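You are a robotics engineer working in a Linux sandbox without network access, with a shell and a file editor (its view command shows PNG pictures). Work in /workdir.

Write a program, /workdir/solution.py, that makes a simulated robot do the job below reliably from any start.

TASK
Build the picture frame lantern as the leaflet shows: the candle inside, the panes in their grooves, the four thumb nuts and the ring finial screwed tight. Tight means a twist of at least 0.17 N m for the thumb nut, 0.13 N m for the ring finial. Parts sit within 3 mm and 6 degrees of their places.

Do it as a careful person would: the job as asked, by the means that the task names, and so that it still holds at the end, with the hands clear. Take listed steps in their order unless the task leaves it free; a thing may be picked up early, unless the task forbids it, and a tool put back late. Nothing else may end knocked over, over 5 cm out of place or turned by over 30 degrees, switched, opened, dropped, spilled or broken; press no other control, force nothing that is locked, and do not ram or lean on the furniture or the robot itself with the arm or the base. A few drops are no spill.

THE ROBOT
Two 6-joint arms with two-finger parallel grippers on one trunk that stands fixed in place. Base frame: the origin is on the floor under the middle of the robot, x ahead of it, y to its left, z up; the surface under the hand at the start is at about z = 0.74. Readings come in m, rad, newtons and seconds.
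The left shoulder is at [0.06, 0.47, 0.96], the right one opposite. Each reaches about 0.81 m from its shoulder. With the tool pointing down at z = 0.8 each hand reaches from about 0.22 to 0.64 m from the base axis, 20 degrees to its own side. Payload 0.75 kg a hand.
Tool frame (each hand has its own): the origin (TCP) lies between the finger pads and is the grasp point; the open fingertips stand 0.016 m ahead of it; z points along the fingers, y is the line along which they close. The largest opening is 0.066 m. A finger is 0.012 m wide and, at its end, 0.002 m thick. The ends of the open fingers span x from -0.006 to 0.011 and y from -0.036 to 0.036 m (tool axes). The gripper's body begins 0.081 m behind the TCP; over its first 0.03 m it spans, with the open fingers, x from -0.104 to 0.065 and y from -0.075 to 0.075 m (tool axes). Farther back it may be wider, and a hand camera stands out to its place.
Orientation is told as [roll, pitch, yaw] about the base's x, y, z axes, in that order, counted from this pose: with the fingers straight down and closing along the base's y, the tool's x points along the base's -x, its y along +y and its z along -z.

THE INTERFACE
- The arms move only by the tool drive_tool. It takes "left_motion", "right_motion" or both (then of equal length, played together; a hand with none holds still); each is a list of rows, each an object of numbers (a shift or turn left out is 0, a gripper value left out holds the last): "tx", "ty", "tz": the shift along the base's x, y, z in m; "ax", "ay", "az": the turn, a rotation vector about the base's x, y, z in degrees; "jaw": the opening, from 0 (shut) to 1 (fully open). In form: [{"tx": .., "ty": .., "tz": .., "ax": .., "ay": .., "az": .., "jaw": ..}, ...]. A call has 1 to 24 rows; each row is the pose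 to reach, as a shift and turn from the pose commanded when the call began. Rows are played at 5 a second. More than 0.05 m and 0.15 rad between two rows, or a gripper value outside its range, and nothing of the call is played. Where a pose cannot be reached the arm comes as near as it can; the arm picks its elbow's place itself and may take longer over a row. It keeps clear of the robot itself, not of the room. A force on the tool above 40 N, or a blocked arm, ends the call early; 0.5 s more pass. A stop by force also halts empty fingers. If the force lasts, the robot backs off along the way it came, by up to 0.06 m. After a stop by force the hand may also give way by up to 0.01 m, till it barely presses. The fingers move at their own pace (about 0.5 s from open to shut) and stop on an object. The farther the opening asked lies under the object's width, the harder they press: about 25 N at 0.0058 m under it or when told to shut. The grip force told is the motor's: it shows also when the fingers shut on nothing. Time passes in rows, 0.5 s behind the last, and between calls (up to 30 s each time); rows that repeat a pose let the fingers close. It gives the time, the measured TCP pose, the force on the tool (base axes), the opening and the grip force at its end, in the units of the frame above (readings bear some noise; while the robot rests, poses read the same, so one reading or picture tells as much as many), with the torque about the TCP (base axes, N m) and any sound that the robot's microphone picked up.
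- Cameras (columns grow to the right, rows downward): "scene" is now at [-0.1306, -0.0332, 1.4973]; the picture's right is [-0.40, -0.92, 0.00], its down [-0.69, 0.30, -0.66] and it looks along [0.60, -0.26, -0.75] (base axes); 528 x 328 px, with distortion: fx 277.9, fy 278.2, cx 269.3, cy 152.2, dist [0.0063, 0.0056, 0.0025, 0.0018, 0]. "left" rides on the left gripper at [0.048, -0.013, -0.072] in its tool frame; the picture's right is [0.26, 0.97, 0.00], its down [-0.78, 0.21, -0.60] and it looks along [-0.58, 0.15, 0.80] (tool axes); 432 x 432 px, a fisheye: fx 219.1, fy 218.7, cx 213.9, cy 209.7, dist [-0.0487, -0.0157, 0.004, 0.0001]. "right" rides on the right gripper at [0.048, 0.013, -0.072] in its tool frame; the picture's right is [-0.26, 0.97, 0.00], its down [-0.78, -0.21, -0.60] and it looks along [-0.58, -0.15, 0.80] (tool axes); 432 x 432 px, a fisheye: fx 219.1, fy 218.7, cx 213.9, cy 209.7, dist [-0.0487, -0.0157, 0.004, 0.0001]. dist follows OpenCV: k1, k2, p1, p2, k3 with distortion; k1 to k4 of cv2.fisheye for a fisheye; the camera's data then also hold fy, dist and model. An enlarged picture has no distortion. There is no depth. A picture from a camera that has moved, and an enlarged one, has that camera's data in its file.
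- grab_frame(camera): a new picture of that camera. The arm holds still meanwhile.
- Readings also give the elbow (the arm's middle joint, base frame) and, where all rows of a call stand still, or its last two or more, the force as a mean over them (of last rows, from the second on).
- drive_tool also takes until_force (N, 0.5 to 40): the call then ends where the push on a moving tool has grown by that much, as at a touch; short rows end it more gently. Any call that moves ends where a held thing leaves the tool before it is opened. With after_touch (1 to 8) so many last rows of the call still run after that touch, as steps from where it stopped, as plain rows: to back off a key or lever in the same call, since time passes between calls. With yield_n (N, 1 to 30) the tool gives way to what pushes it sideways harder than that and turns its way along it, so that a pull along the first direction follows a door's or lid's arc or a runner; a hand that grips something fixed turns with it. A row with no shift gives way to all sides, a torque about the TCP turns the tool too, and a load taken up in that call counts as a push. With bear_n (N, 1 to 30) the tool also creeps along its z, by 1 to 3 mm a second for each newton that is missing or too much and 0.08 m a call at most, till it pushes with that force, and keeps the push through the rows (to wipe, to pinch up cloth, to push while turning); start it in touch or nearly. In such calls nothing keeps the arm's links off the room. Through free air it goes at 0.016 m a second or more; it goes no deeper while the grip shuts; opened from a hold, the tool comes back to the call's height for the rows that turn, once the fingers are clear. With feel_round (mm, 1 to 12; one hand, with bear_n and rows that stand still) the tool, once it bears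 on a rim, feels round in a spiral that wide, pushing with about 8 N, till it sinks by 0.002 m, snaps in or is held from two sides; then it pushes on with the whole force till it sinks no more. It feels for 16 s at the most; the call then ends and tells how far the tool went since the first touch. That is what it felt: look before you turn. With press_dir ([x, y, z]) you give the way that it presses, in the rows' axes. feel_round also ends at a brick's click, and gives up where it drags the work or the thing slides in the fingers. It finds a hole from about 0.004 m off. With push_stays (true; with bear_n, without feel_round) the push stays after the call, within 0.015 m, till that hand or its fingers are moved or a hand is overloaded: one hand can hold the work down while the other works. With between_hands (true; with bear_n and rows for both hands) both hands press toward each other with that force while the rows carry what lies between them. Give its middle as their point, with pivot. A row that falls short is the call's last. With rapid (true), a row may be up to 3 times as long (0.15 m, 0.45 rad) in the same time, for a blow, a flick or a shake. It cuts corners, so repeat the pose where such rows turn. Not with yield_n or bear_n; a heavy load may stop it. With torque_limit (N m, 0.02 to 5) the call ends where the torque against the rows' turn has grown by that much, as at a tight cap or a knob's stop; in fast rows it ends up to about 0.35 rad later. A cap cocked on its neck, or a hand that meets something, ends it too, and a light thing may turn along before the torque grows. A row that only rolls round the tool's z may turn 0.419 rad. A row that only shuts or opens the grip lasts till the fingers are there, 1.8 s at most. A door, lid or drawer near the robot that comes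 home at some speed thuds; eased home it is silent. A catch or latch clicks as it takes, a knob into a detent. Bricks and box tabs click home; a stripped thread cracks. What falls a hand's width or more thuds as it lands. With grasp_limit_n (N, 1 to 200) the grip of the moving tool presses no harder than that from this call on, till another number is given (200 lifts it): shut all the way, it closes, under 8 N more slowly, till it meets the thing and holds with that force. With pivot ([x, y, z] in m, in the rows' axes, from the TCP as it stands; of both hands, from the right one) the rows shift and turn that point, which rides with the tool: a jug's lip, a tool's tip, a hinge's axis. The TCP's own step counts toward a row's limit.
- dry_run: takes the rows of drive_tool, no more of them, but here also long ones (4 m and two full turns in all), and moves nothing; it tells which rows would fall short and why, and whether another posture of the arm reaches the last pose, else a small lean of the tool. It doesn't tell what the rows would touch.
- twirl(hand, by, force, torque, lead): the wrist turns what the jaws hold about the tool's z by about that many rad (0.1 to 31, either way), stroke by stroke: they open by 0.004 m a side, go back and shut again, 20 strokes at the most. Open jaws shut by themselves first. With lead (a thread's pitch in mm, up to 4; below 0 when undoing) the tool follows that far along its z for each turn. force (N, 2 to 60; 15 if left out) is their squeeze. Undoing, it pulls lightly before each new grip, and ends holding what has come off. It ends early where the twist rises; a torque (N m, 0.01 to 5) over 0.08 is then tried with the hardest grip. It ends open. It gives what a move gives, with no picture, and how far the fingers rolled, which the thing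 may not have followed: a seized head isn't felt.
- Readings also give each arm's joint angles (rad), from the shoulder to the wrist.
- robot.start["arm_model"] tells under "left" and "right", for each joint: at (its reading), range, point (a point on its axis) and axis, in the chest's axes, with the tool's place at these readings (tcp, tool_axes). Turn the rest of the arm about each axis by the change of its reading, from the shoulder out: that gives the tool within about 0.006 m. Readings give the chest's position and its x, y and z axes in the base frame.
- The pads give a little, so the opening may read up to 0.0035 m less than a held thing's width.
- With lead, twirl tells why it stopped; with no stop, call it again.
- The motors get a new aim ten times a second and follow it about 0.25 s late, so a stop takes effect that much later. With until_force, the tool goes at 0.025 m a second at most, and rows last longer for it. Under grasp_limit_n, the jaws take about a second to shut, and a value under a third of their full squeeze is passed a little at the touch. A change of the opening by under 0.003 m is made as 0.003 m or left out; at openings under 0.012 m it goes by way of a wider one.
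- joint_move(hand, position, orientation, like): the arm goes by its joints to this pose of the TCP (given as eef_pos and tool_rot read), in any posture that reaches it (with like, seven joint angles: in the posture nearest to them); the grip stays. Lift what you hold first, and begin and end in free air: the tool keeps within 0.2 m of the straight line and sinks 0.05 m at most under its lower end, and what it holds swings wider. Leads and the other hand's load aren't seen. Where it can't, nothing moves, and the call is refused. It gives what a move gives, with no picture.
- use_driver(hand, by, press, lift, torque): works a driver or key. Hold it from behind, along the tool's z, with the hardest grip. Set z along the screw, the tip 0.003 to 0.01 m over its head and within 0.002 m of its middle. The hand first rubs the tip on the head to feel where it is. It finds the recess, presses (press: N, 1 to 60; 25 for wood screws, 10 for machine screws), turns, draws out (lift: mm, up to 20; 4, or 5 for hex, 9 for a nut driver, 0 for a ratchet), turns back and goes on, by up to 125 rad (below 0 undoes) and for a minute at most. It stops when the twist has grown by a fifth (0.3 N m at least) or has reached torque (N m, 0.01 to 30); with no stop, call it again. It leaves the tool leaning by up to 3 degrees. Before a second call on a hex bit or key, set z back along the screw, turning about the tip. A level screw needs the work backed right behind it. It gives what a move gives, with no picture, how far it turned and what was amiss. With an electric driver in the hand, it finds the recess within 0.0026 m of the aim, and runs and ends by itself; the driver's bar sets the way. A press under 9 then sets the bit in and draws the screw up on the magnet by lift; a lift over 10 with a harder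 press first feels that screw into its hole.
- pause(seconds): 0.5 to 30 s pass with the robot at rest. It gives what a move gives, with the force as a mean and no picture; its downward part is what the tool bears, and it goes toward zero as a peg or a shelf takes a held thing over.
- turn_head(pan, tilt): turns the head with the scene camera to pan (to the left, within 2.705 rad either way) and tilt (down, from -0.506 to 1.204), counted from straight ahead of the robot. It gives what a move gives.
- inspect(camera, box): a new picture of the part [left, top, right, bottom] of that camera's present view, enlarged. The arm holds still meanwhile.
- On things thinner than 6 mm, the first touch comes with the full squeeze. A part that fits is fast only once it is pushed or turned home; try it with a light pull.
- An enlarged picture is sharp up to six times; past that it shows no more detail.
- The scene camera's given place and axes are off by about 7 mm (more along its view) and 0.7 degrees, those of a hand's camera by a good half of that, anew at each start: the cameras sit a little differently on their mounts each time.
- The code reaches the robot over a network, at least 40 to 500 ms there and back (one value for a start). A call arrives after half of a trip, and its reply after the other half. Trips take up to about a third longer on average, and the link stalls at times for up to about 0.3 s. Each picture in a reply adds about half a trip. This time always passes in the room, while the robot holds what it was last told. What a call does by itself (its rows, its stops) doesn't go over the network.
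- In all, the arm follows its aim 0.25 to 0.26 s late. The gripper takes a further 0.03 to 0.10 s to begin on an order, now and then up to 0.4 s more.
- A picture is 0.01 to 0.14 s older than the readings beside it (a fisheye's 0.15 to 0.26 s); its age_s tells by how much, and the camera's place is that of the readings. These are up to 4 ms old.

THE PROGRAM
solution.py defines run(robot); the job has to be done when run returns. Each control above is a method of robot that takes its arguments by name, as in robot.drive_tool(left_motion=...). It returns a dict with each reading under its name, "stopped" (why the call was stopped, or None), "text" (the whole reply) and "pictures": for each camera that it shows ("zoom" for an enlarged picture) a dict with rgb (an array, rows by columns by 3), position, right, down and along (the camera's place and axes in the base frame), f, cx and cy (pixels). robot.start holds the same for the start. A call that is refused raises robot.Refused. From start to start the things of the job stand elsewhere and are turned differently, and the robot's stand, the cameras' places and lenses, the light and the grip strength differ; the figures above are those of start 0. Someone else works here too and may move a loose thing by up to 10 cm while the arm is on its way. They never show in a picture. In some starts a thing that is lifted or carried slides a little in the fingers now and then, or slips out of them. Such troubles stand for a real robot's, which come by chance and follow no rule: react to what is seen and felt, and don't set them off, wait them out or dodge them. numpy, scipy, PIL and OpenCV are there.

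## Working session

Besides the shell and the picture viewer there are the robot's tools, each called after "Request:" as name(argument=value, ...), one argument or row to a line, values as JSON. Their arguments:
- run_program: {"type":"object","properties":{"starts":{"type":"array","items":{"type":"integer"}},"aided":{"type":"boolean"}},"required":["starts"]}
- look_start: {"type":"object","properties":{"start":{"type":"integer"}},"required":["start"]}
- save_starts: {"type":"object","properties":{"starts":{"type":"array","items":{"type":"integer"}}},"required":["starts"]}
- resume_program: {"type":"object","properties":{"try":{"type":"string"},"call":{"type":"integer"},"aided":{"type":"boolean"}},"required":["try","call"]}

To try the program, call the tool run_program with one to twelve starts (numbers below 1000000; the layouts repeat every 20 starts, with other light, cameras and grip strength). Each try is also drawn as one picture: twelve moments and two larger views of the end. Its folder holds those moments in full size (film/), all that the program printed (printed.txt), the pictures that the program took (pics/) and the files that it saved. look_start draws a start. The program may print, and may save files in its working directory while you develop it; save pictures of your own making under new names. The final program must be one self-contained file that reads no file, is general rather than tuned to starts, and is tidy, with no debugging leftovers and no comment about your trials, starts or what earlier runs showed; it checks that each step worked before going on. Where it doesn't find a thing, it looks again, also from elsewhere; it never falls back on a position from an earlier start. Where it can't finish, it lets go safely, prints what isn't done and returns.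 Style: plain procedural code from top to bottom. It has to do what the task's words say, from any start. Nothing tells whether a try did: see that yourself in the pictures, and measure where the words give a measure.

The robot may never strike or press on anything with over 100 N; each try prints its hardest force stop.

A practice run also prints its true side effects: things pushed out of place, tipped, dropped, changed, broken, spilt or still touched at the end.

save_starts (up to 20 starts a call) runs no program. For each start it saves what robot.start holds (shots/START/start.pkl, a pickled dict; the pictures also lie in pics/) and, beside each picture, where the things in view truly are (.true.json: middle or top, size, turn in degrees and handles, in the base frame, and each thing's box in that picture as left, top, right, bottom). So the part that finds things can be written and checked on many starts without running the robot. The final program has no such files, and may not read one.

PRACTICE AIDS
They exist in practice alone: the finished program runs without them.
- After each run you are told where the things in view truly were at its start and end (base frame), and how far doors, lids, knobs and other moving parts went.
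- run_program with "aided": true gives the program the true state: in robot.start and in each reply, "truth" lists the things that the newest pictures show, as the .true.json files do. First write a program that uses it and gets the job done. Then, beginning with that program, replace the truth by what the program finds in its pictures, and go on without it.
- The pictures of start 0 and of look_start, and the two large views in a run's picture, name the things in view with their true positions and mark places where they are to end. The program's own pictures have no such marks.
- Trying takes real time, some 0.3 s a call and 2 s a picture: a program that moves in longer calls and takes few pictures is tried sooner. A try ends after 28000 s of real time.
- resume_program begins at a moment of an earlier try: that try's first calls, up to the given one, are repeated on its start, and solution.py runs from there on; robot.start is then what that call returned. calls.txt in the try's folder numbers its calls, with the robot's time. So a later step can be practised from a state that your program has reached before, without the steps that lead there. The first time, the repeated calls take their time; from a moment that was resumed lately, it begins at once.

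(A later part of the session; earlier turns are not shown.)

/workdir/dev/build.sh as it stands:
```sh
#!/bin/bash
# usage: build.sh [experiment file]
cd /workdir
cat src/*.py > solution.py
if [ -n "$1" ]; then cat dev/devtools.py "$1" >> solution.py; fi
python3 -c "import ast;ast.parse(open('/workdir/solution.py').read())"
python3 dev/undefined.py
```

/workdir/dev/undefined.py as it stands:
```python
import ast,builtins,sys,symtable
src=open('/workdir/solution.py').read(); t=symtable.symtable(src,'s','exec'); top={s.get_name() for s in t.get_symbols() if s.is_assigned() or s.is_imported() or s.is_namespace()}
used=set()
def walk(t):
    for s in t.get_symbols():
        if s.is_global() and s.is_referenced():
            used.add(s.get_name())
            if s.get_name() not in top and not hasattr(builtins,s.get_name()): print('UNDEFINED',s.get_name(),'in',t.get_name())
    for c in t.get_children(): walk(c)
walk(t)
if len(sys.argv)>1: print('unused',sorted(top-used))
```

Request:
run_program(
  starts=[68,71,72,73,74,75,76,77,78,79,80,81],
)

```text
start 68: the program ran to its end; ended at 169 s after 60 calls; force stops 0; side effects: none; picture: runs/045_start68/film.png
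truly, at the start (base frame, m): candle cup middle [0.353, 0.108, 0.759], turned -90.0 degrees; beaded ring middle [0.383, 0.008, 0.761], turned -90.0 degrees; unlit candle middle [0.353, 0.188, 0.776], turned -90.0 degrees; grooved post middle [0.368, -0.297, 0.804], turned -90.0 degrees; framed pane middle [0.488, -0.316, 0.8], turned 0.0 degrees; grooved post middle [0.368, -0.357, 0.804], turned -90.0 degrees; framed pane middle [0.488, -0.371, 0.8], turned 0.0 degrees; grooved post middle [0.368, -0.417, 0.804], turned -90.0 degrees; framed pane middle [0.488, -0.426, 0.8], turned 0.0 degrees; grooved post middle [0.368, -0.477, 0.804], turned -90.0 degrees; framed pane middle [0.488, -0.481, 0.8], turned 0.0 degrees; lantern crown plate middle [0.478, 0.158, 0.762], turned -90.0 degrees; lantern roof middle [0.498, 0.008, 0.781], turned -90.0 degrees; round hood middle [0.288, 0.008, 0.752], turned -90.0 degrees; thumb nut middle [0.283, -0.297, 0.754], turned -90.0 degrees; thumb nut middle [0.283, -0.357, 0.754], turned -90.0 degrees
truly, at the end (base frame, m): candle cup middle [0.353, 0.108, 0.759], turned -90.0 degrees; beaded ring middle [0.383, 0.008, 0.761], turned -90.0 degrees; unlit candle middle [0.353, 0.188, 0.776], turned -90.0 degrees; grooved post middle [0.368, -0.297, 0.804], turned -90.0 degrees; framed pane middle [0.488, -0.316, 0.8], turned 0.0 degrees; grooved post middle [0.368, -0.357, 0.804], turned -90.0 degrees; framed pane middle [0.488, -0.371, 0.8], turned 0.0 degrees; grooved post middle [0.368, -0.417, 0.804], turned -90.0 degrees; framed pane middle [0.488, -0.426, 0.8], turned 0.0 degrees; grooved post middle [0.368, -0.477, 0.804], turned -90.0 degrees; framed pane middle [0.488, -0.481, 0.8], turned 0.0 degrees; lantern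 crown plate middle [0.478, 0.158, 0.762], turned -90.0 degrees; lantern roof middle [0.498, 0.008, 0.781], turned -90.0 degrees; round hood middle [0.288, 0.008, 0.752], turned -90.0 degrees; thumb nut middle [0.283, -0.297, 0.754], turned -90.0 degrees; thumb nut middle [0.283, -0.357, 0.754], turned -90.0 degrees
lost [] sightings [7, 8] 30

start 71: the program ran to its end; ended at 160 s after 62 calls; force stops 0; side effects: none; picture: runs/045_start71/film.png
truly, at the start (base frame, m): candle cup middle [0.353, 0.108, 0.759], turned -90.0 degrees; beaded ring middle [0.383, 0.008, 0.761], turned -90.0 degrees; unlit candle middle [0.353, 0.188, 0.776], turned -90.0 degrees; grooved post middle [0.368, -0.297, 0.804], turned -90.0 degrees; framed pane middle [0.488, -0.316, 0.8], turned 0.0 degrees; grooved post middle [0.368, -0.357, 0.804], turned -90.0 degrees; framed pane middle [0.488, -0.371, 0.8], turned 0.0 degrees; grooved post middle [0.368, -0.417, 0.804], turned -90.0 degrees; framed pane middle [0.488, -0.426, 0.8], turned 0.0 degrees; grooved post middle [0.368, -0.477, 0.804], turned -90.0 degrees; framed pane middle [0.488, -0.481, 0.8], turned 0.0 degrees; lantern crown plate middle [0.478, 0.158, 0.762], turned -90.0 degrees; lantern roof middle [0.498, 0.008, 0.781], turned -90.0 degrees; round hood middle [0.288, 0.008, 0.752], turned -90.0 degrees; thumb nut middle [0.283, -0.297, 0.754], turned -90.0 degrees; thumb nut middle [0.283, -0.357, 0.754], turned -90.0 degrees
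truly, at the end (base frame, m): candle cup middle [0.353, 0.108, 0.759], turned -90.0 degrees; beaded ring middle [0.383, 0.008, 0.761], turned -90.0 degrees; unlit candle middle [0.353, 0.188, 0.776], turned -90.0 degrees; grooved post middle [0.368, -0.297, 0.804], turned -90.0 degrees; framed pane middle [0.488, -0.316, 0.8], turned 0.0 degrees; grooved post middle [0.368, -0.357, 0.804], turned -90.0 degrees; framed pane middle [0.488, -0.371, 0.8], turned 0.0 degrees; grooved post middle [0.368, -0.417, 0.804], turned -90.0 degrees; framed pane middle [0.488, -0.426, 0.8], turned 0.0 degrees; grooved post middle [0.368, -0.477, 0.804], turned -90.0 degrees; framed pane middle [0.488, -0.481, 0.8], turned 0.0 degrees; lantern crown plate middle [0.478, 0.158, 0.762], turned -90.0 degrees; lantern roof middle [0.498, 0.008, 0.781], turned -90.0 degrees; round hood middle [0.288, 0.008, 0.752], turned -90.0 degrees; thumb nut middle [0.283, -0.297, 0.754], turned -90.0 degrees; thumb nut middle [0.283, -0.357, 0.754], turned -90.0 degrees
lost [] sightings [7, 9] 30

start 72: the program ran to its end; ended at 176 s after 62 calls; force stops 0; side effects: none; picture: runs/045_start72/film.png
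truly, at the start (base frame, m): candle cup middle [0.353, 0.108, 0.759], turned -90.0 degrees; beaded ring middle [0.383, 0.008, 0.761], turned -90.0 degrees; unlit candle middle [0.353, 0.188, 0.776], turned -90.0 degrees; grooved post middle [0.368, -0.297, 0.804], turned -90.0 degrees; framed pane middle [0.488, -0.316, 0.8], turned 0.0 degrees; grooved post middle [0.368, -0.357, 0.804], turned -90.0 degrees; framed pane middle [0.488, -0.371, 0.8], turned 0.0 degrees; grooved post middle [0.368, -0.417, 0.804], turned -90.0 degrees; framed pane middle [0.488, -0.426, 0.8], turned 0.0 degrees; grooved post middle [0.368, -0.477, 0.804], turned -90.0 degrees; framed pane middle [0.488, -0.481, 0.8], turned 0.0 degrees; lantern crown plate middle [0.478, 0.158, 0.762], turned -90.0 degrees; lantern roof middle [0.498, 0.008, 0.781], turned -90.0 degrees; round hood middle [0.288, 0.008, 0.752], turned -90.0 degrees; thumb nut middle [0.283, -0.297, 0.754], turned -90.0 degrees; thumb nut middle [0.283, -0.357, 0.754], turned -90.0 degrees
truly, at the end (base frame, m): candle cup middle [0.353, 0.108, 0.759], turned -90.0 degrees; beaded ring middle [0.383, 0.008, 0.761], turned -90.0 degrees; unlit candle middle [0.353, 0.188, 0.776], turned -90.0 degrees; grooved post middle [0.368, -0.297, 0.804], turned -90.0 degrees; framed pane middle [0.488, -0.316, 0.8], turned 0.0 degrees; grooved post middle [0.368, -0.357, 0.804], turned -90.0 degrees; framed pane middle [0.488, -0.371, 0.8], turned 0.0 degrees; grooved post middle [0.368, -0.417, 0.804], turned -90.0 degrees; framed pane middle [0.488, -0.426, 0.8], turned 0.0 degrees; grooved post middle [0.368, -0.477, 0.804], turned -90.0 degrees; framed pane middle [0.488, -0.481, 0.8], turned 0.0 degrees; lantern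 crown plate middle [0.478, 0.158, 0.762], turned -90.0 degrees; lantern roof middle [0.498, 0.008, 0.781], turned -90.0 degrees; round hood middle [0.288, 0.008, 0.752], turned -90.0 degrees; thumb nut middle [0.283, -0.297, 0.754], turned -90.0 degrees; thumb nut middle [0.283, -0.357, 0.754], turned -90.0 degrees
lost [] sightings [8, 8] 30

start 73: the program ran to its end; ended at 187 s after 62 calls; force stops 0; side effects: none; picture: runs/045_start73/film.png
truly, at the start (base frame, m): candle cup middle [0.353, 0.108, 0.759], turned -90.0 degrees; beaded ring middle [0.383, 0.008, 0.761], turned -90.0 degrees; unlit candle middle [0.353, 0.188, 0.776], turned -90.0 degrees; grooved post middle [0.368, -0.297, 0.804], turned -90.0 degrees; framed pane middle [0.488, -0.316, 0.8], turned 0.0 degrees; grooved post middle [0.368, -0.357, 0.804], turned -90.0 degrees; framed pane middle [0.488, -0.371, 0.8], turned 0.0 degrees; grooved post middle [0.368, -0.417, 0.804], turned -90.0 degrees; framed pane middle [0.488, -0.426, 0.8], turned 0.0 degrees; grooved post middle [0.368, -0.477, 0.804], turned -90.0 degrees; framed pane middle [0.488, -0.481, 0.8], turned 0.0 degrees; lantern crown plate middle [0.478, 0.158, 0.762], turned -90.0 degrees; lantern roof middle [0.498, 0.008, 0.781], turned -90.0 degrees; round hood middle [0.288, 0.008, 0.752], turned -90.0 degrees; thumb nut middle [0.283, -0.297, 0.754], turned -90.0 degrees; thumb nut middle [0.283, -0.357, 0.754], turned -90.0 degrees
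truly, at the end (base frame, m): candle cup middle [0.353, 0.108, 0.759], turned -90.0 degrees; beaded ring middle [0.383, 0.008, 0.761], turned -90.0 degrees; unlit candle middle [0.353, 0.188, 0.776], turned -90.0 degrees; grooved post middle [0.368, -0.297, 0.804], turned -90.0 degrees; framed pane middle [0.488, -0.316, 0.8], turned 0.0 degrees; grooved post middle [0.368, -0.357, 0.804], turned -90.0 degrees; framed pane middle [0.488, -0.371, 0.8], turned 0.0 degrees; grooved post middle [0.368, -0.417, 0.804], turned -90.0 degrees; framed pane middle [0.488, -0.426, 0.8], turned 0.0 degrees; grooved post middle [0.368, -0.477, 0.804], turned -90.0 degrees; framed pane middle [0.488, -0.481, 0.8], turned 0.0 degrees; lantern crown plate middle [0.478, 0.158, 0.762], turned -90.0 degrees; lantern roof middle [0.498, 0.008, 0.781], turned -90.0 degrees; round hood middle [0.288, 0.008, 0.752], turned -90.0 degrees; thumb nut middle [0.283, -0.297, 0.754], turned -90.0 degrees; thumb nut middle [0.283, -0.357, 0.754], turned -90.0 degrees
lost [] sightings [7, 9] 30

start 74: the program ran to its end; ended at 168 s after 60 calls; force stops 0; side effects: none; picture: runs/045_start74/film.png
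truly, at the start (base frame, m): candle cup middle [0.353, 0.108, 0.759], turned -90.0 degrees; beaded ring middle [0.383, 0.008, 0.761], turned -90.0 degrees; unlit candle middle [0.353, 0.188, 0.776], turned -90.0 degrees; grooved post middle [0.368, -0.297, 0.804], turned -90.0 degrees; framed pane middle [0.488, -0.316, 0.8], turned 0.0 degrees; grooved post middle [0.368, -0.357, 0.804], turned -90.0 degrees; framed pane middle [0.488, -0.371, 0.8], turned 0.0 degrees; grooved post middle [0.368, -0.417, 0.804], turned -90.0 degrees; framed pane middle [0.488, -0.426, 0.8], turned 0.0 degrees; grooved post middle [0.368, -0.477, 0.804], turned -90.0 degrees; framed pane middle [0.488, -0.481, 0.8], turned 0.0 degrees; lantern crown plate middle [0.478, 0.158, 0.762], turned -90.0 degrees; lantern roof middle [0.498, 0.008, 0.781], turned -90.0 degrees; round hood middle [0.288, 0.008, 0.752], turned -90.0 degrees; thumb nut middle [0.283, -0.297, 0.754], turned -90.0 degrees; thumb nut middle [0.283, -0.357, 0.754], turned -90.0 degrees
truly, at the end (base frame, m): candle cup middle [0.353, 0.108, 0.759], turned -90.0 degrees; beaded ring middle [0.383, 0.008, 0.761], turned -90.0 degrees; unlit candle middle [0.353, 0.188, 0.776], turned -90.0 degrees; grooved post middle [0.368, -0.297, 0.804], turned -90.0 degrees; framed pane middle [0.488, -0.316, 0.8], turned 0.0 degrees; grooved post middle [0.368, -0.357, 0.804], turned -90.0 degrees; framed pane middle [0.488, -0.371, 0.8], turned 0.0 degrees; grooved post middle [0.368, -0.417, 0.804], turned -90.0 degrees; framed pane middle [0.488, -0.426, 0.8], turned 0.0 degrees; grooved post middle [0.368, -0.477, 0.804], turned -90.0 degrees; framed pane middle [0.488, -0.481, 0.8], turned 0.0 degrees; lantern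 crown plate middle [0.478, 0.158, 0.762], turned -90.0 degrees; lantern roof middle [0.498, 0.008, 0.781], turned -90.0 degrees; round hood middle [0.288, 0.008, 0.752], turned -90.0 degrees; thumb nut middle [0.283, -0.297, 0.754], turned -90.0 degrees; thumb nut middle [0.283, -0.357, 0.754], turned -90.0 degrees
lost [] sightings [8, 7] 30

start 75: the program ran to its end; ended at 165 s after 64 calls; force stops 0; side effects: none; picture: runs/045_start75/film.png
truly, at the start (base frame, m): candle cup middle [0.353, 0.108, 0.759], turned -90.0 degrees; beaded ring middle [0.383, 0.008, 0.761], turned -90.0 degrees; unlit candle middle [0.353, 0.188, 0.776], turned -90.0 degrees; grooved post middle [0.368, -0.297, 0.804], turned -90.0 degrees; framed pane middle [0.488, -0.315, 0.8], turned 0.0 degrees; grooved post middle [0.368, -0.357, 0.804], turned -90.0 degrees; framed pane middle [0.488, -0.37, 0.8], turned 0.0 degrees; grooved post middle [0.368, -0.417, 0.804], turned -90.0 degrees; framed pane middle [0.488, -0.425, 0.8], turned 0.0 degrees; grooved post middle [0.368, -0.477, 0.804], turned -90.0 degrees; framed pane middle [0.488, -0.48, 0.8], turned 0.0 degrees; lantern crown plate middle [0.478, 0.158, 0.762], turned -90.0 degrees; lantern roof middle [0.498, 0.008, 0.781], turned -90.0 degrees; round hood middle [0.288, 0.008, 0.752], turned -90.0 degrees; thumb nut middle [0.283, -0.297, 0.754], turned -90.0 degrees; thumb nut middle [0.283, -0.357, 0.754], turned -90.0 degrees
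truly, at the end (base frame, m): candle cup middle [0.353, 0.108, 0.759], turned -90.0 degrees; beaded ring middle [0.383, 0.008, 0.761], turned -90.0 degrees; unlit candle middle [0.353, 0.188, 0.776], turned -90.0 degrees; grooved post middle [0.368, -0.297, 0.804], turned -90.0 degrees; framed pane middle [0.488, -0.315, 0.8], turned 0.0 degrees; grooved post middle [0.368, -0.357, 0.804], turned -90.0 degrees; framed pane middle [0.488, -0.37, 0.8], turned 0.0 degrees; grooved post middle [0.368, -0.417, 0.804], turned -90.0 degrees; framed pane middle [0.488, -0.425, 0.8], turned 0.0 degrees; grooved post middle [0.368, -0.477, 0.804], turned -90.0 degrees; framed pane middle [0.488, -0.48, 0.8], turned 0.0 degrees; lantern crown plate middle [0.478, 0.158, 0.762], turned -90.0 degrees; lantern roof middle [0.498, 0.008, 0.781], turned -90.0 degrees; round hood middle [0.288, 0.008, 0.752], turned -90.0 degrees; thumb nut middle [0.283, -0.297, 0.754], turned -90.0 degrees; thumb nut middle [0.283, -0.357, 0.754], turned -90.0 degrees
lost [] sightings [8, 9] 30

start 76: the program ran to its end; ended at 161 s after 60 calls; force stops 0; side effects: none; picture: runs/045_start76/film.png
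truly, at the start (base frame, m): candle cup middle [0.353, 0.108, 0.759], turned -90.0 degrees; beaded ring middle [0.383, 0.008, 0.761], turned -90.0 degrees; unlit candle middle [0.353, 0.188, 0.776], turned -90.0 degrees; grooved post middle [0.368, -0.297, 0.804], turned -90.0 degrees; framed pane middle [0.488, -0.316, 0.8], turned 0.0 degrees; grooved post middle [0.368, -0.357, 0.804], turned -90.0 degrees; framed pane middle [0.488, -0.371, 0.8], turned 0.0 degrees; grooved post middle [0.368, -0.417, 0.804], turned -90.0 degrees; framed pane middle [0.488, -0.426, 0.8], turned 0.0 degrees; grooved post middle [0.368, -0.477, 0.804], turned -90.0 degrees; framed pane middle [0.488, -0.481, 0.8], turned 0.0 degrees; lantern crown plate middle [0.478, 0.158, 0.762], turned -90.0 degrees; lantern roof middle [0.498, 0.008, 0.781], turned -90.0 degrees; round hood middle [0.288, 0.008, 0.752], turned -90.0 degrees; thumb nut middle [0.283, -0.297, 0.754], turned -90.0 degrees; thumb nut middle [0.283, -0.357, 0.754], turned -90.0 degrees
truly, at the end (base frame, m): candle cup middle [0.353, 0.108, 0.759], turned -90.0 degrees; beaded ring middle [0.383, 0.008, 0.761], turned -90.0 degrees; unlit candle middle [0.353, 0.188, 0.776], turned -90.0 degrees; grooved post middle [0.368, -0.297, 0.804], turned -90.0 degrees; framed pane middle [0.488, -0.316, 0.8], turned 0.0 degrees; grooved post middle [0.368, -0.357, 0.804], turned -90.0 degrees; framed pane middle [0.488, -0.371, 0.8], turned 0.0 degrees; grooved post middle [0.368, -0.417, 0.804], turned -90.0 degrees; framed pane middle [0.488, -0.426, 0.8], turned 0.0 degrees; grooved post middle [0.368, -0.477, 0.804], turned -90.0 degrees; framed pane middle [0.488, -0.481, 0.8], turned 0.0 degrees; lantern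 crown plate middle [0.478, 0.158, 0.762], turned -90.0 degrees; lantern roof middle [0.498, 0.008, 0.781], turned -90.0 degrees; round hood middle [0.288, 0.008, 0.752], turned -90.0 degrees; thumb nut middle [0.283, -0.297, 0.754], turned -90.0 degrees; thumb nut middle [0.283, -0.357, 0.754], turned -90.0 degrees
lost [] sightings [8, 7] 30

start 77: the program ran to its end; ended at 160 s after 60 calls; force stops 0; side effects: none; picture: runs/045_start77/film.png
truly, at the start (base frame, m): candle cup middle [0.353, 0.108, 0.759], turned -90.0 degrees; beaded ring middle [0.383, 0.008, 0.761], turned -90.0 degrees; unlit candle middle [0.353, 0.188, 0.776], turned -90.0 degrees; grooved post middle [0.368, -0.297, 0.804], turned -90.0 degrees; framed pane middle [0.488, -0.316, 0.8], turned 0.0 degrees; grooved post middle [0.368, -0.357, 0.804], turned -90.0 degrees; framed pane middle [0.488, -0.371, 0.8], turned 0.0 degrees; grooved post middle [0.368, -0.417, 0.804], turned -90.0 degrees; framed pane middle [0.488, -0.426, 0.8], turned 0.0 degrees; grooved post middle [0.368, -0.477, 0.804], turned -90.0 degrees; framed pane middle [0.488, -0.481, 0.8], turned 0.0 degrees; lantern crown plate middle [0.478, 0.158, 0.762], turned -90.0 degrees; lantern roof middle [0.498, 0.008, 0.781], turned -90.0 degrees; round hood middle [0.288, 0.008, 0.752], turned -90.0 degrees; thumb nut middle [0.283, -0.297, 0.754], turned -90.0 degrees; thumb nut middle [0.283, -0.357, 0.754], turned -90.0 degrees
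truly, at the end (base frame, m): candle cup middle [0.353, 0.108, 0.759], turned -90.0 degrees; beaded ring middle [0.383, 0.008, 0.761], turned -90.0 degrees; unlit candle middle [0.353, 0.188, 0.776], turned -90.0 degrees; grooved post middle [0.368, -0.297, 0.804], turned -90.0 degrees; framed pane middle [0.488, -0.316, 0.8], turned 0.0 degrees; grooved post middle [0.368, -0.357, 0.804], turned -90.0 degrees; framed pane middle [0.488, -0.371, 0.8], turned 0.0 degrees; grooved post middle [0.368, -0.417, 0.804], turned -90.0 degrees; framed pane middle [0.488, -0.426, 0.8], turned 0.0 degrees; grooved post middle [0.368, -0.477, 0.804], turned -90.0 degrees; framed pane middle [0.488, -0.481, 0.8], turned 0.0 degrees; lantern crown plate middle [0.478, 0.158, 0.762], turned -90.0 degrees; lantern roof middle [0.498, 0.008, 0.781], turned -90.0 degrees; round hood middle [0.288, 0.008, 0.752], turned -90.0 degrees; thumb nut middle [0.283, -0.297, 0.754], turned -90.0 degrees; thumb nut middle [0.283, -0.357, 0.754], turned -90.0 degrees
lost [] sightings [8, 7] 30

start 78: the program ran to its end; ended at 168 s after 62 calls; force stops 0; side effects: none; picture: runs/045_start78/film.png
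truly, at the start (base frame, m): candle cup middle [0.353, 0.108, 0.759], turned -90.0 degrees; beaded ring middle [0.383, 0.008, 0.761], turned -90.0 degrees; unlit candle middle [0.353, 0.188, 0.776], turned -90.0 degrees; grooved post middle [0.368, -0.297, 0.804], turned -90.0 degrees; framed pane middle [0.488, -0.316, 0.8], turned 0.0 degrees; grooved post middle [0.368, -0.357, 0.804], turned -90.0 degrees; framed pane middle [0.488, -0.371, 0.8], turned 0.0 degrees; grooved post middle [0.368, -0.417, 0.804], turned -90.0 degrees; framed pane middle [0.488, -0.426, 0.8], turned 0.0 degrees; grooved post middle [0.368, -0.477, 0.804], turned -90.0 degrees; framed pane middle [0.488, -0.481, 0.8], turned 0.0 degrees; lantern crown plate middle [0.478, 0.158, 0.762], turned -90.0 degrees; lantern roof middle [0.498, 0.008, 0.781], turned -90.0 degrees; round hood middle [0.288, 0.008, 0.752], turned -90.0 degrees; thumb nut middle [0.283, -0.297, 0.754], turned -90.0 degrees; thumb nut middle [0.283, -0.357, 0.754], turned -90.0 degrees
truly, at the end (base frame, m): candle cup middle [0.353, 0.108, 0.759], turned -90.0 degrees; beaded ring middle [0.383, 0.008, 0.761], turned -90.0 degrees; unlit candle middle [0.353, 0.188, 0.776], turned -90.0 degrees; grooved post middle [0.368, -0.297, 0.804], turned -90.0 degrees; framed pane middle [0.488, -0.316, 0.8], turned 0.0 degrees; grooved post middle [0.368, -0.357, 0.804], turned -90.0 degrees; framed pane middle [0.488, -0.371, 0.8], turned 0.0 degrees; grooved post middle [0.368, -0.417, 0.804], turned -90.0 degrees; framed pane middle [0.488, -0.426, 0.8], turned 0.0 degrees; grooved post middle [0.368, -0.477, 0.804], turned -90.0 degrees; framed pane middle [0.488, -0.481, 0.8], turned 0.0 degrees; lantern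 crown plate middle [0.478, 0.158, 0.762], turned -90.0 degrees; lantern roof middle [0.498, 0.008, 0.781], turned -90.0 degrees; round hood middle [0.288, 0.008, 0.752], turned -90.0 degrees; thumb nut middle [0.283, -0.297, 0.754], turned -90.0 degrees; thumb nut middle [0.283, -0.357, 0.754], turned -90.0 degrees
lost [] sightings [7, 9] 30

start 79: the program ran to its end; ended at 185 s after 64 calls; force stops 0; side effects: none; picture: runs/045_start79/film.png
truly, at the start (base frame, m): candle cup middle [0.353, 0.108, 0.759], turned -90.0 degrees; beaded ring middle [0.383, 0.008, 0.761], turned -90.0 degrees; unlit candle middle [0.353, 0.188, 0.776], turned -90.0 degrees; grooved post middle [0.368, -0.297, 0.804], turned -90.0 degrees; framed pane middle [0.488, -0.316, 0.8], turned 0.0 degrees; grooved post middle [0.368, -0.357, 0.804], turned -90.0 degrees; framed pane middle [0.488, -0.371, 0.8], turned 0.0 degrees; grooved post middle [0.368, -0.417, 0.804], turned -90.0 degrees; framed pane middle [0.488, -0.426, 0.8], turned 0.0 degrees; grooved post middle [0.368, -0.477, 0.804], turned -90.0 degrees; framed pane middle [0.488, -0.481, 0.8], turned 0.0 degrees; lantern crown plate middle [0.478, 0.158, 0.762], turned -90.0 degrees; lantern roof middle [0.498, 0.008, 0.781], turned -90.0 degrees; round hood middle [0.288, 0.008, 0.752], turned -90.0 degrees; thumb nut middle [0.283, -0.297, 0.754], turned -90.0 degrees; thumb nut middle [0.283, -0.357, 0.754], turned -90.0 degrees
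truly, at the end (base frame, m): candle cup middle [0.353, 0.108, 0.759], turned -90.0 degrees; beaded ring middle [0.383, 0.008, 0.761], turned -90.0 degrees; unlit candle middle [0.353, 0.188, 0.776], turned -90.0 degrees; grooved post middle [0.368, -0.297, 0.804], turned -90.0 degrees; framed pane middle [0.488, -0.316, 0.8], turned 0.0 degrees; grooved post middle [0.368, -0.357, 0.804], turned -90.0 degrees; framed pane middle [0.488, -0.371, 0.8], turned 0.0 degrees; grooved post middle [0.368, -0.417, 0.804], turned -90.0 degrees; framed pane middle [0.488, -0.426, 0.8], turned 0.0 degrees; grooved post middle [0.368, -0.477, 0.804], turned -90.0 degrees; framed pane middle [0.488, -0.481, 0.8], turned 0.0 degrees; lantern crown plate middle [0.478, 0.158, 0.762], turned -90.0 degrees; lantern roof middle [0.498, 0.008, 0.781], turned -90.0 degrees; round hood middle [0.288, 0.008, 0.752], turned -90.0 degrees; thumb nut middle [0.283, -0.297, 0.754], turned -90.0 degrees; thumb nut middle [0.283, -0.357, 0.754], turned -90.0 degrees
lost [] sightings [8, 9] 30

start 80: the program ran to its end; ended at 180 s after 60 calls; force stops 0; side effects: none; picture: runs/045_start80/film.png
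truly, at the start (base frame, m): candle cup middle [0.353, 0.108, 0.759], turned -90.0 degrees; beaded ring middle [0.383, 0.008, 0.761], turned -90.0 degrees; unlit candle middle [0.353, 0.188, 0.776], turned -90.0 degrees; grooved post middle [0.368, -0.297, 0.804], turned -90.0 degrees; framed pane middle [0.488, -0.316, 0.8], turned 0.0 degrees; grooved post middle [0.368, -0.357, 0.804], turned -90.0 degrees; framed pane middle [0.488, -0.371, 0.8], turned 0.0 degrees; grooved post middle [0.368, -0.417, 0.804], turned -90.0 degrees; framed pane middle [0.488, -0.426, 0.8], turned 0.0 degrees; grooved post middle [0.368, -0.477, 0.804], turned -90.0 degrees; framed pane middle [0.488, -0.481, 0.8], turned 0.0 degrees; lantern crown plate middle [0.478, 0.158, 0.762], turned -90.0 degrees; lantern roof middle [0.498, 0.008, 0.781], turned -90.0 degrees; round hood middle [0.288, 0.008, 0.752], turned -90.0 degrees; thumb nut middle [0.283, -0.297, 0.754], turned -90.0 degrees; thumb nut middle [0.283, -0.357, 0.754], turned -90.0 degrees
truly, at the end (base frame, m): candle cup middle [0.353, 0.108, 0.759], turned -90.0 degrees; beaded ring middle [0.383, 0.008, 0.761], turned -90.0 degrees; unlit candle middle [0.353, 0.188, 0.776], turned -90.0 degrees; grooved post middle [0.368, -0.297, 0.804], turned -90.0 degrees; framed pane middle [0.488, -0.316, 0.8], turned 0.0 degrees; grooved post middle [0.368, -0.357, 0.804], turned -90.0 degrees; framed pane middle [0.488, -0.371, 0.8], turned 0.0 degrees; grooved post middle [0.368, -0.417, 0.804], turned -90.0 degrees; framed pane middle [0.488, -0.426, 0.8], turned 0.0 degrees; grooved post middle [0.368, -0.477, 0.804], turned -90.0 degrees; framed pane middle [0.488, -0.481, 0.8], turned 0.0 degrees; lantern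 crown plate middle [0.478, 0.158, 0.762], turned -90.0 degrees; lantern roof middle [0.498, 0.008, 0.781], turned -90.0 degrees; round hood middle [0.288, 0.008, 0.752], turned -90.0 degrees; thumb nut middle [0.283, -0.297, 0.754], turned -90.0 degrees; thumb nut middle [0.283, -0.357, 0.754], turned -90.0 degrees
lost [] sightings [8, 7] 30

start 81: the program ran to its end; ended at 189 s after 62 calls; force stops 0; side effects: none; picture: runs/045_start81/film.png
truly, at the start (base frame, m): candle cup middle [0.353, 0.108, 0.759], turned -90.0 degrees; beaded ring middle [0.383, 0.008, 0.761], turned -90.0 degrees; unlit candle middle [0.353, 0.188, 0.776], turned -90.0 degrees; grooved post middle [0.368, -0.297, 0.804], turned -90.0 degrees; framed pane middle [0.488, -0.316, 0.8], turned 0.0 degrees; grooved post middle [0.368, -0.357, 0.804], turned -90.0 degrees; framed pane middle [0.488, -0.371, 0.8], turned 0.0 degrees; grooved post middle [0.368, -0.417, 0.804], turned -90.0 degrees; framed pane middle [0.488, -0.426, 0.8], turned 0.0 degrees; grooved post middle [0.368, -0.477, 0.804], turned -90.0 degrees; framed pane middle [0.488, -0.481, 0.8], turned 0.0 degrees; lantern crown plate middle [0.478, 0.158, 0.762], turned -90.0 degrees; lantern roof middle [0.498, 0.008, 0.781], turned -90.0 degrees; round hood middle [0.288, 0.008, 0.752], turned -90.0 degrees; thumb nut middle [0.283, -0.297, 0.754], turned -90.0 degrees; thumb nut middle [0.283, -0.357, 0.754], turned -90.0 degrees
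truly, at the end (base frame, m): candle cup middle [0.353, 0.108, 0.759], turned -90.0 degrees; beaded ring middle [0.383, 0.008, 0.761], turned -90.0 degrees; unlit candle middle [0.353, 0.188, 0.776], turned -90.0 degrees; grooved post middle [0.368, -0.297, 0.804], turned -90.0 degrees; framed pane middle [0.488, -0.316, 0.8], turned 0.0 degrees; grooved post middle [0.368, -0.357, 0.804], turned -90.0 degrees; framed pane middle [0.488, -0.371, 0.8], turned 0.0 degrees; grooved post middle [0.368, -0.417, 0.804], turned -90.0 degrees; framed pane middle [0.488, -0.426, 0.8], turned 0.0 degrees; grooved post middle [0.368, -0.477, 0.804], turned -90.0 degrees; framed pane middle [0.488, -0.481, 0.8], turned 0.0 degrees; lantern crown plate middle [0.478, 0.158, 0.762], turned -90.0 degrees; lantern roof middle [0.498, 0.008, 0.781], turned -90.0 degrees; round hood middle [0.288, 0.008, 0.752], turned -90.0 degrees; thumb nut middle [0.283, -0.297, 0.754], turned -90.0 degrees; thumb nut middle [0.283, -0.357, 0.754], turned -90.0 degrees
lost [] sightings [7, 9] 30
```

```bash
cd /workdir; for r in runs/045_*; do echo $r $(grep ' level ' $r/log.txt | cut -d']' -f2 | cut -c1-25) nogrid $(grep -c nogrid $r/log.txt) cells $(grep ' cell ' $r/log.txt | awk '{printf "%.1f ", $(NF-1)/$NF}' | tr ' ' '\n' | sort -n | head -3 | tr '\n' ' ') found $(grep ' found ' $r/log.txt | awk '{for(i=1;i<=NF;i++) if ($i ~ /^0\.[0-9]+$/) {print $i, $(i-1); break}}' | sort | head -2 | tr '\n' ' '); done; du -sh runs/044_start69; ls runs/044_start69/pics | wc -l
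```

```text
runs/045_start68 level 1.5 11569 0.94 [ 6 nogrid 0 cells 1.9 2.4 3.1 found 0.49 ring 0.58 pane
runs/045_start71 level 1.5 11966 0.93 [-1 nogrid 0 cells 2.0 2.6 3.1 found 0.49 ring 0.6 nut
runs/045_start72 level 1.5 12035 0.94 [ 9 nogrid 0 cells 2.0 2.2 2.9 found 0.45 ring 0.57 nut
runs/045_start73 level 1.5 11967 0.95 [ 9 nogrid 0 cells 2.2 2.4 3.0 found 0.43 ring 0.54 pane
runs/045_start74 level 1.5 12220 0.94 [-4 nogrid 0 cells 1.9 2.1 3.4 found 0.44 ring 0.56 nut
runs/045_start75 level 1.5 12568 0.95 [ nogrid 0 cells 2.0 2.4 2.8 found 0.43 ring 0.54 nut
runs/045_start76 level 1.5 12246 0.95 [ 8 nogrid 0 cells 1.7 2.0 2.2 found 0.43 ring 0.53 pane
runs/045_start77 level 1.5 12552 0.95 [-4 nogrid 0 cells 1.9 2.2 3.8 found 0.45 ring 0.55 nut
runs/045_start78 level 1.5 11890 0.94 [-7 nogrid 0 cells 1.9 2.1 2.6 found 0.46 ring 0.55 nut
runs/045_start79 level 1.5 12223 0.93 [ nogrid 0 cells 1.9 2.5 3.0 found 0.49 ring 0.56 nut
runs/045_start80 level 1.5 12508 0.95 [ 9 nogrid 0 cells 2.1 2.2 2.9 found 0.44 ring 0.53 pane
runs/045_start81 level 1.5 12358 0.94 [-1 nogrid 0 cells 2.0 2.5 2.9 found 0.46 ring 0.54 nut
118M	runs/044_start69
860
```

```bash
cd /workdir; bash dev/build.sh dev/none.py; rm -rf src_1950; cp -r src src_1950
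```

```text
(no output)
```

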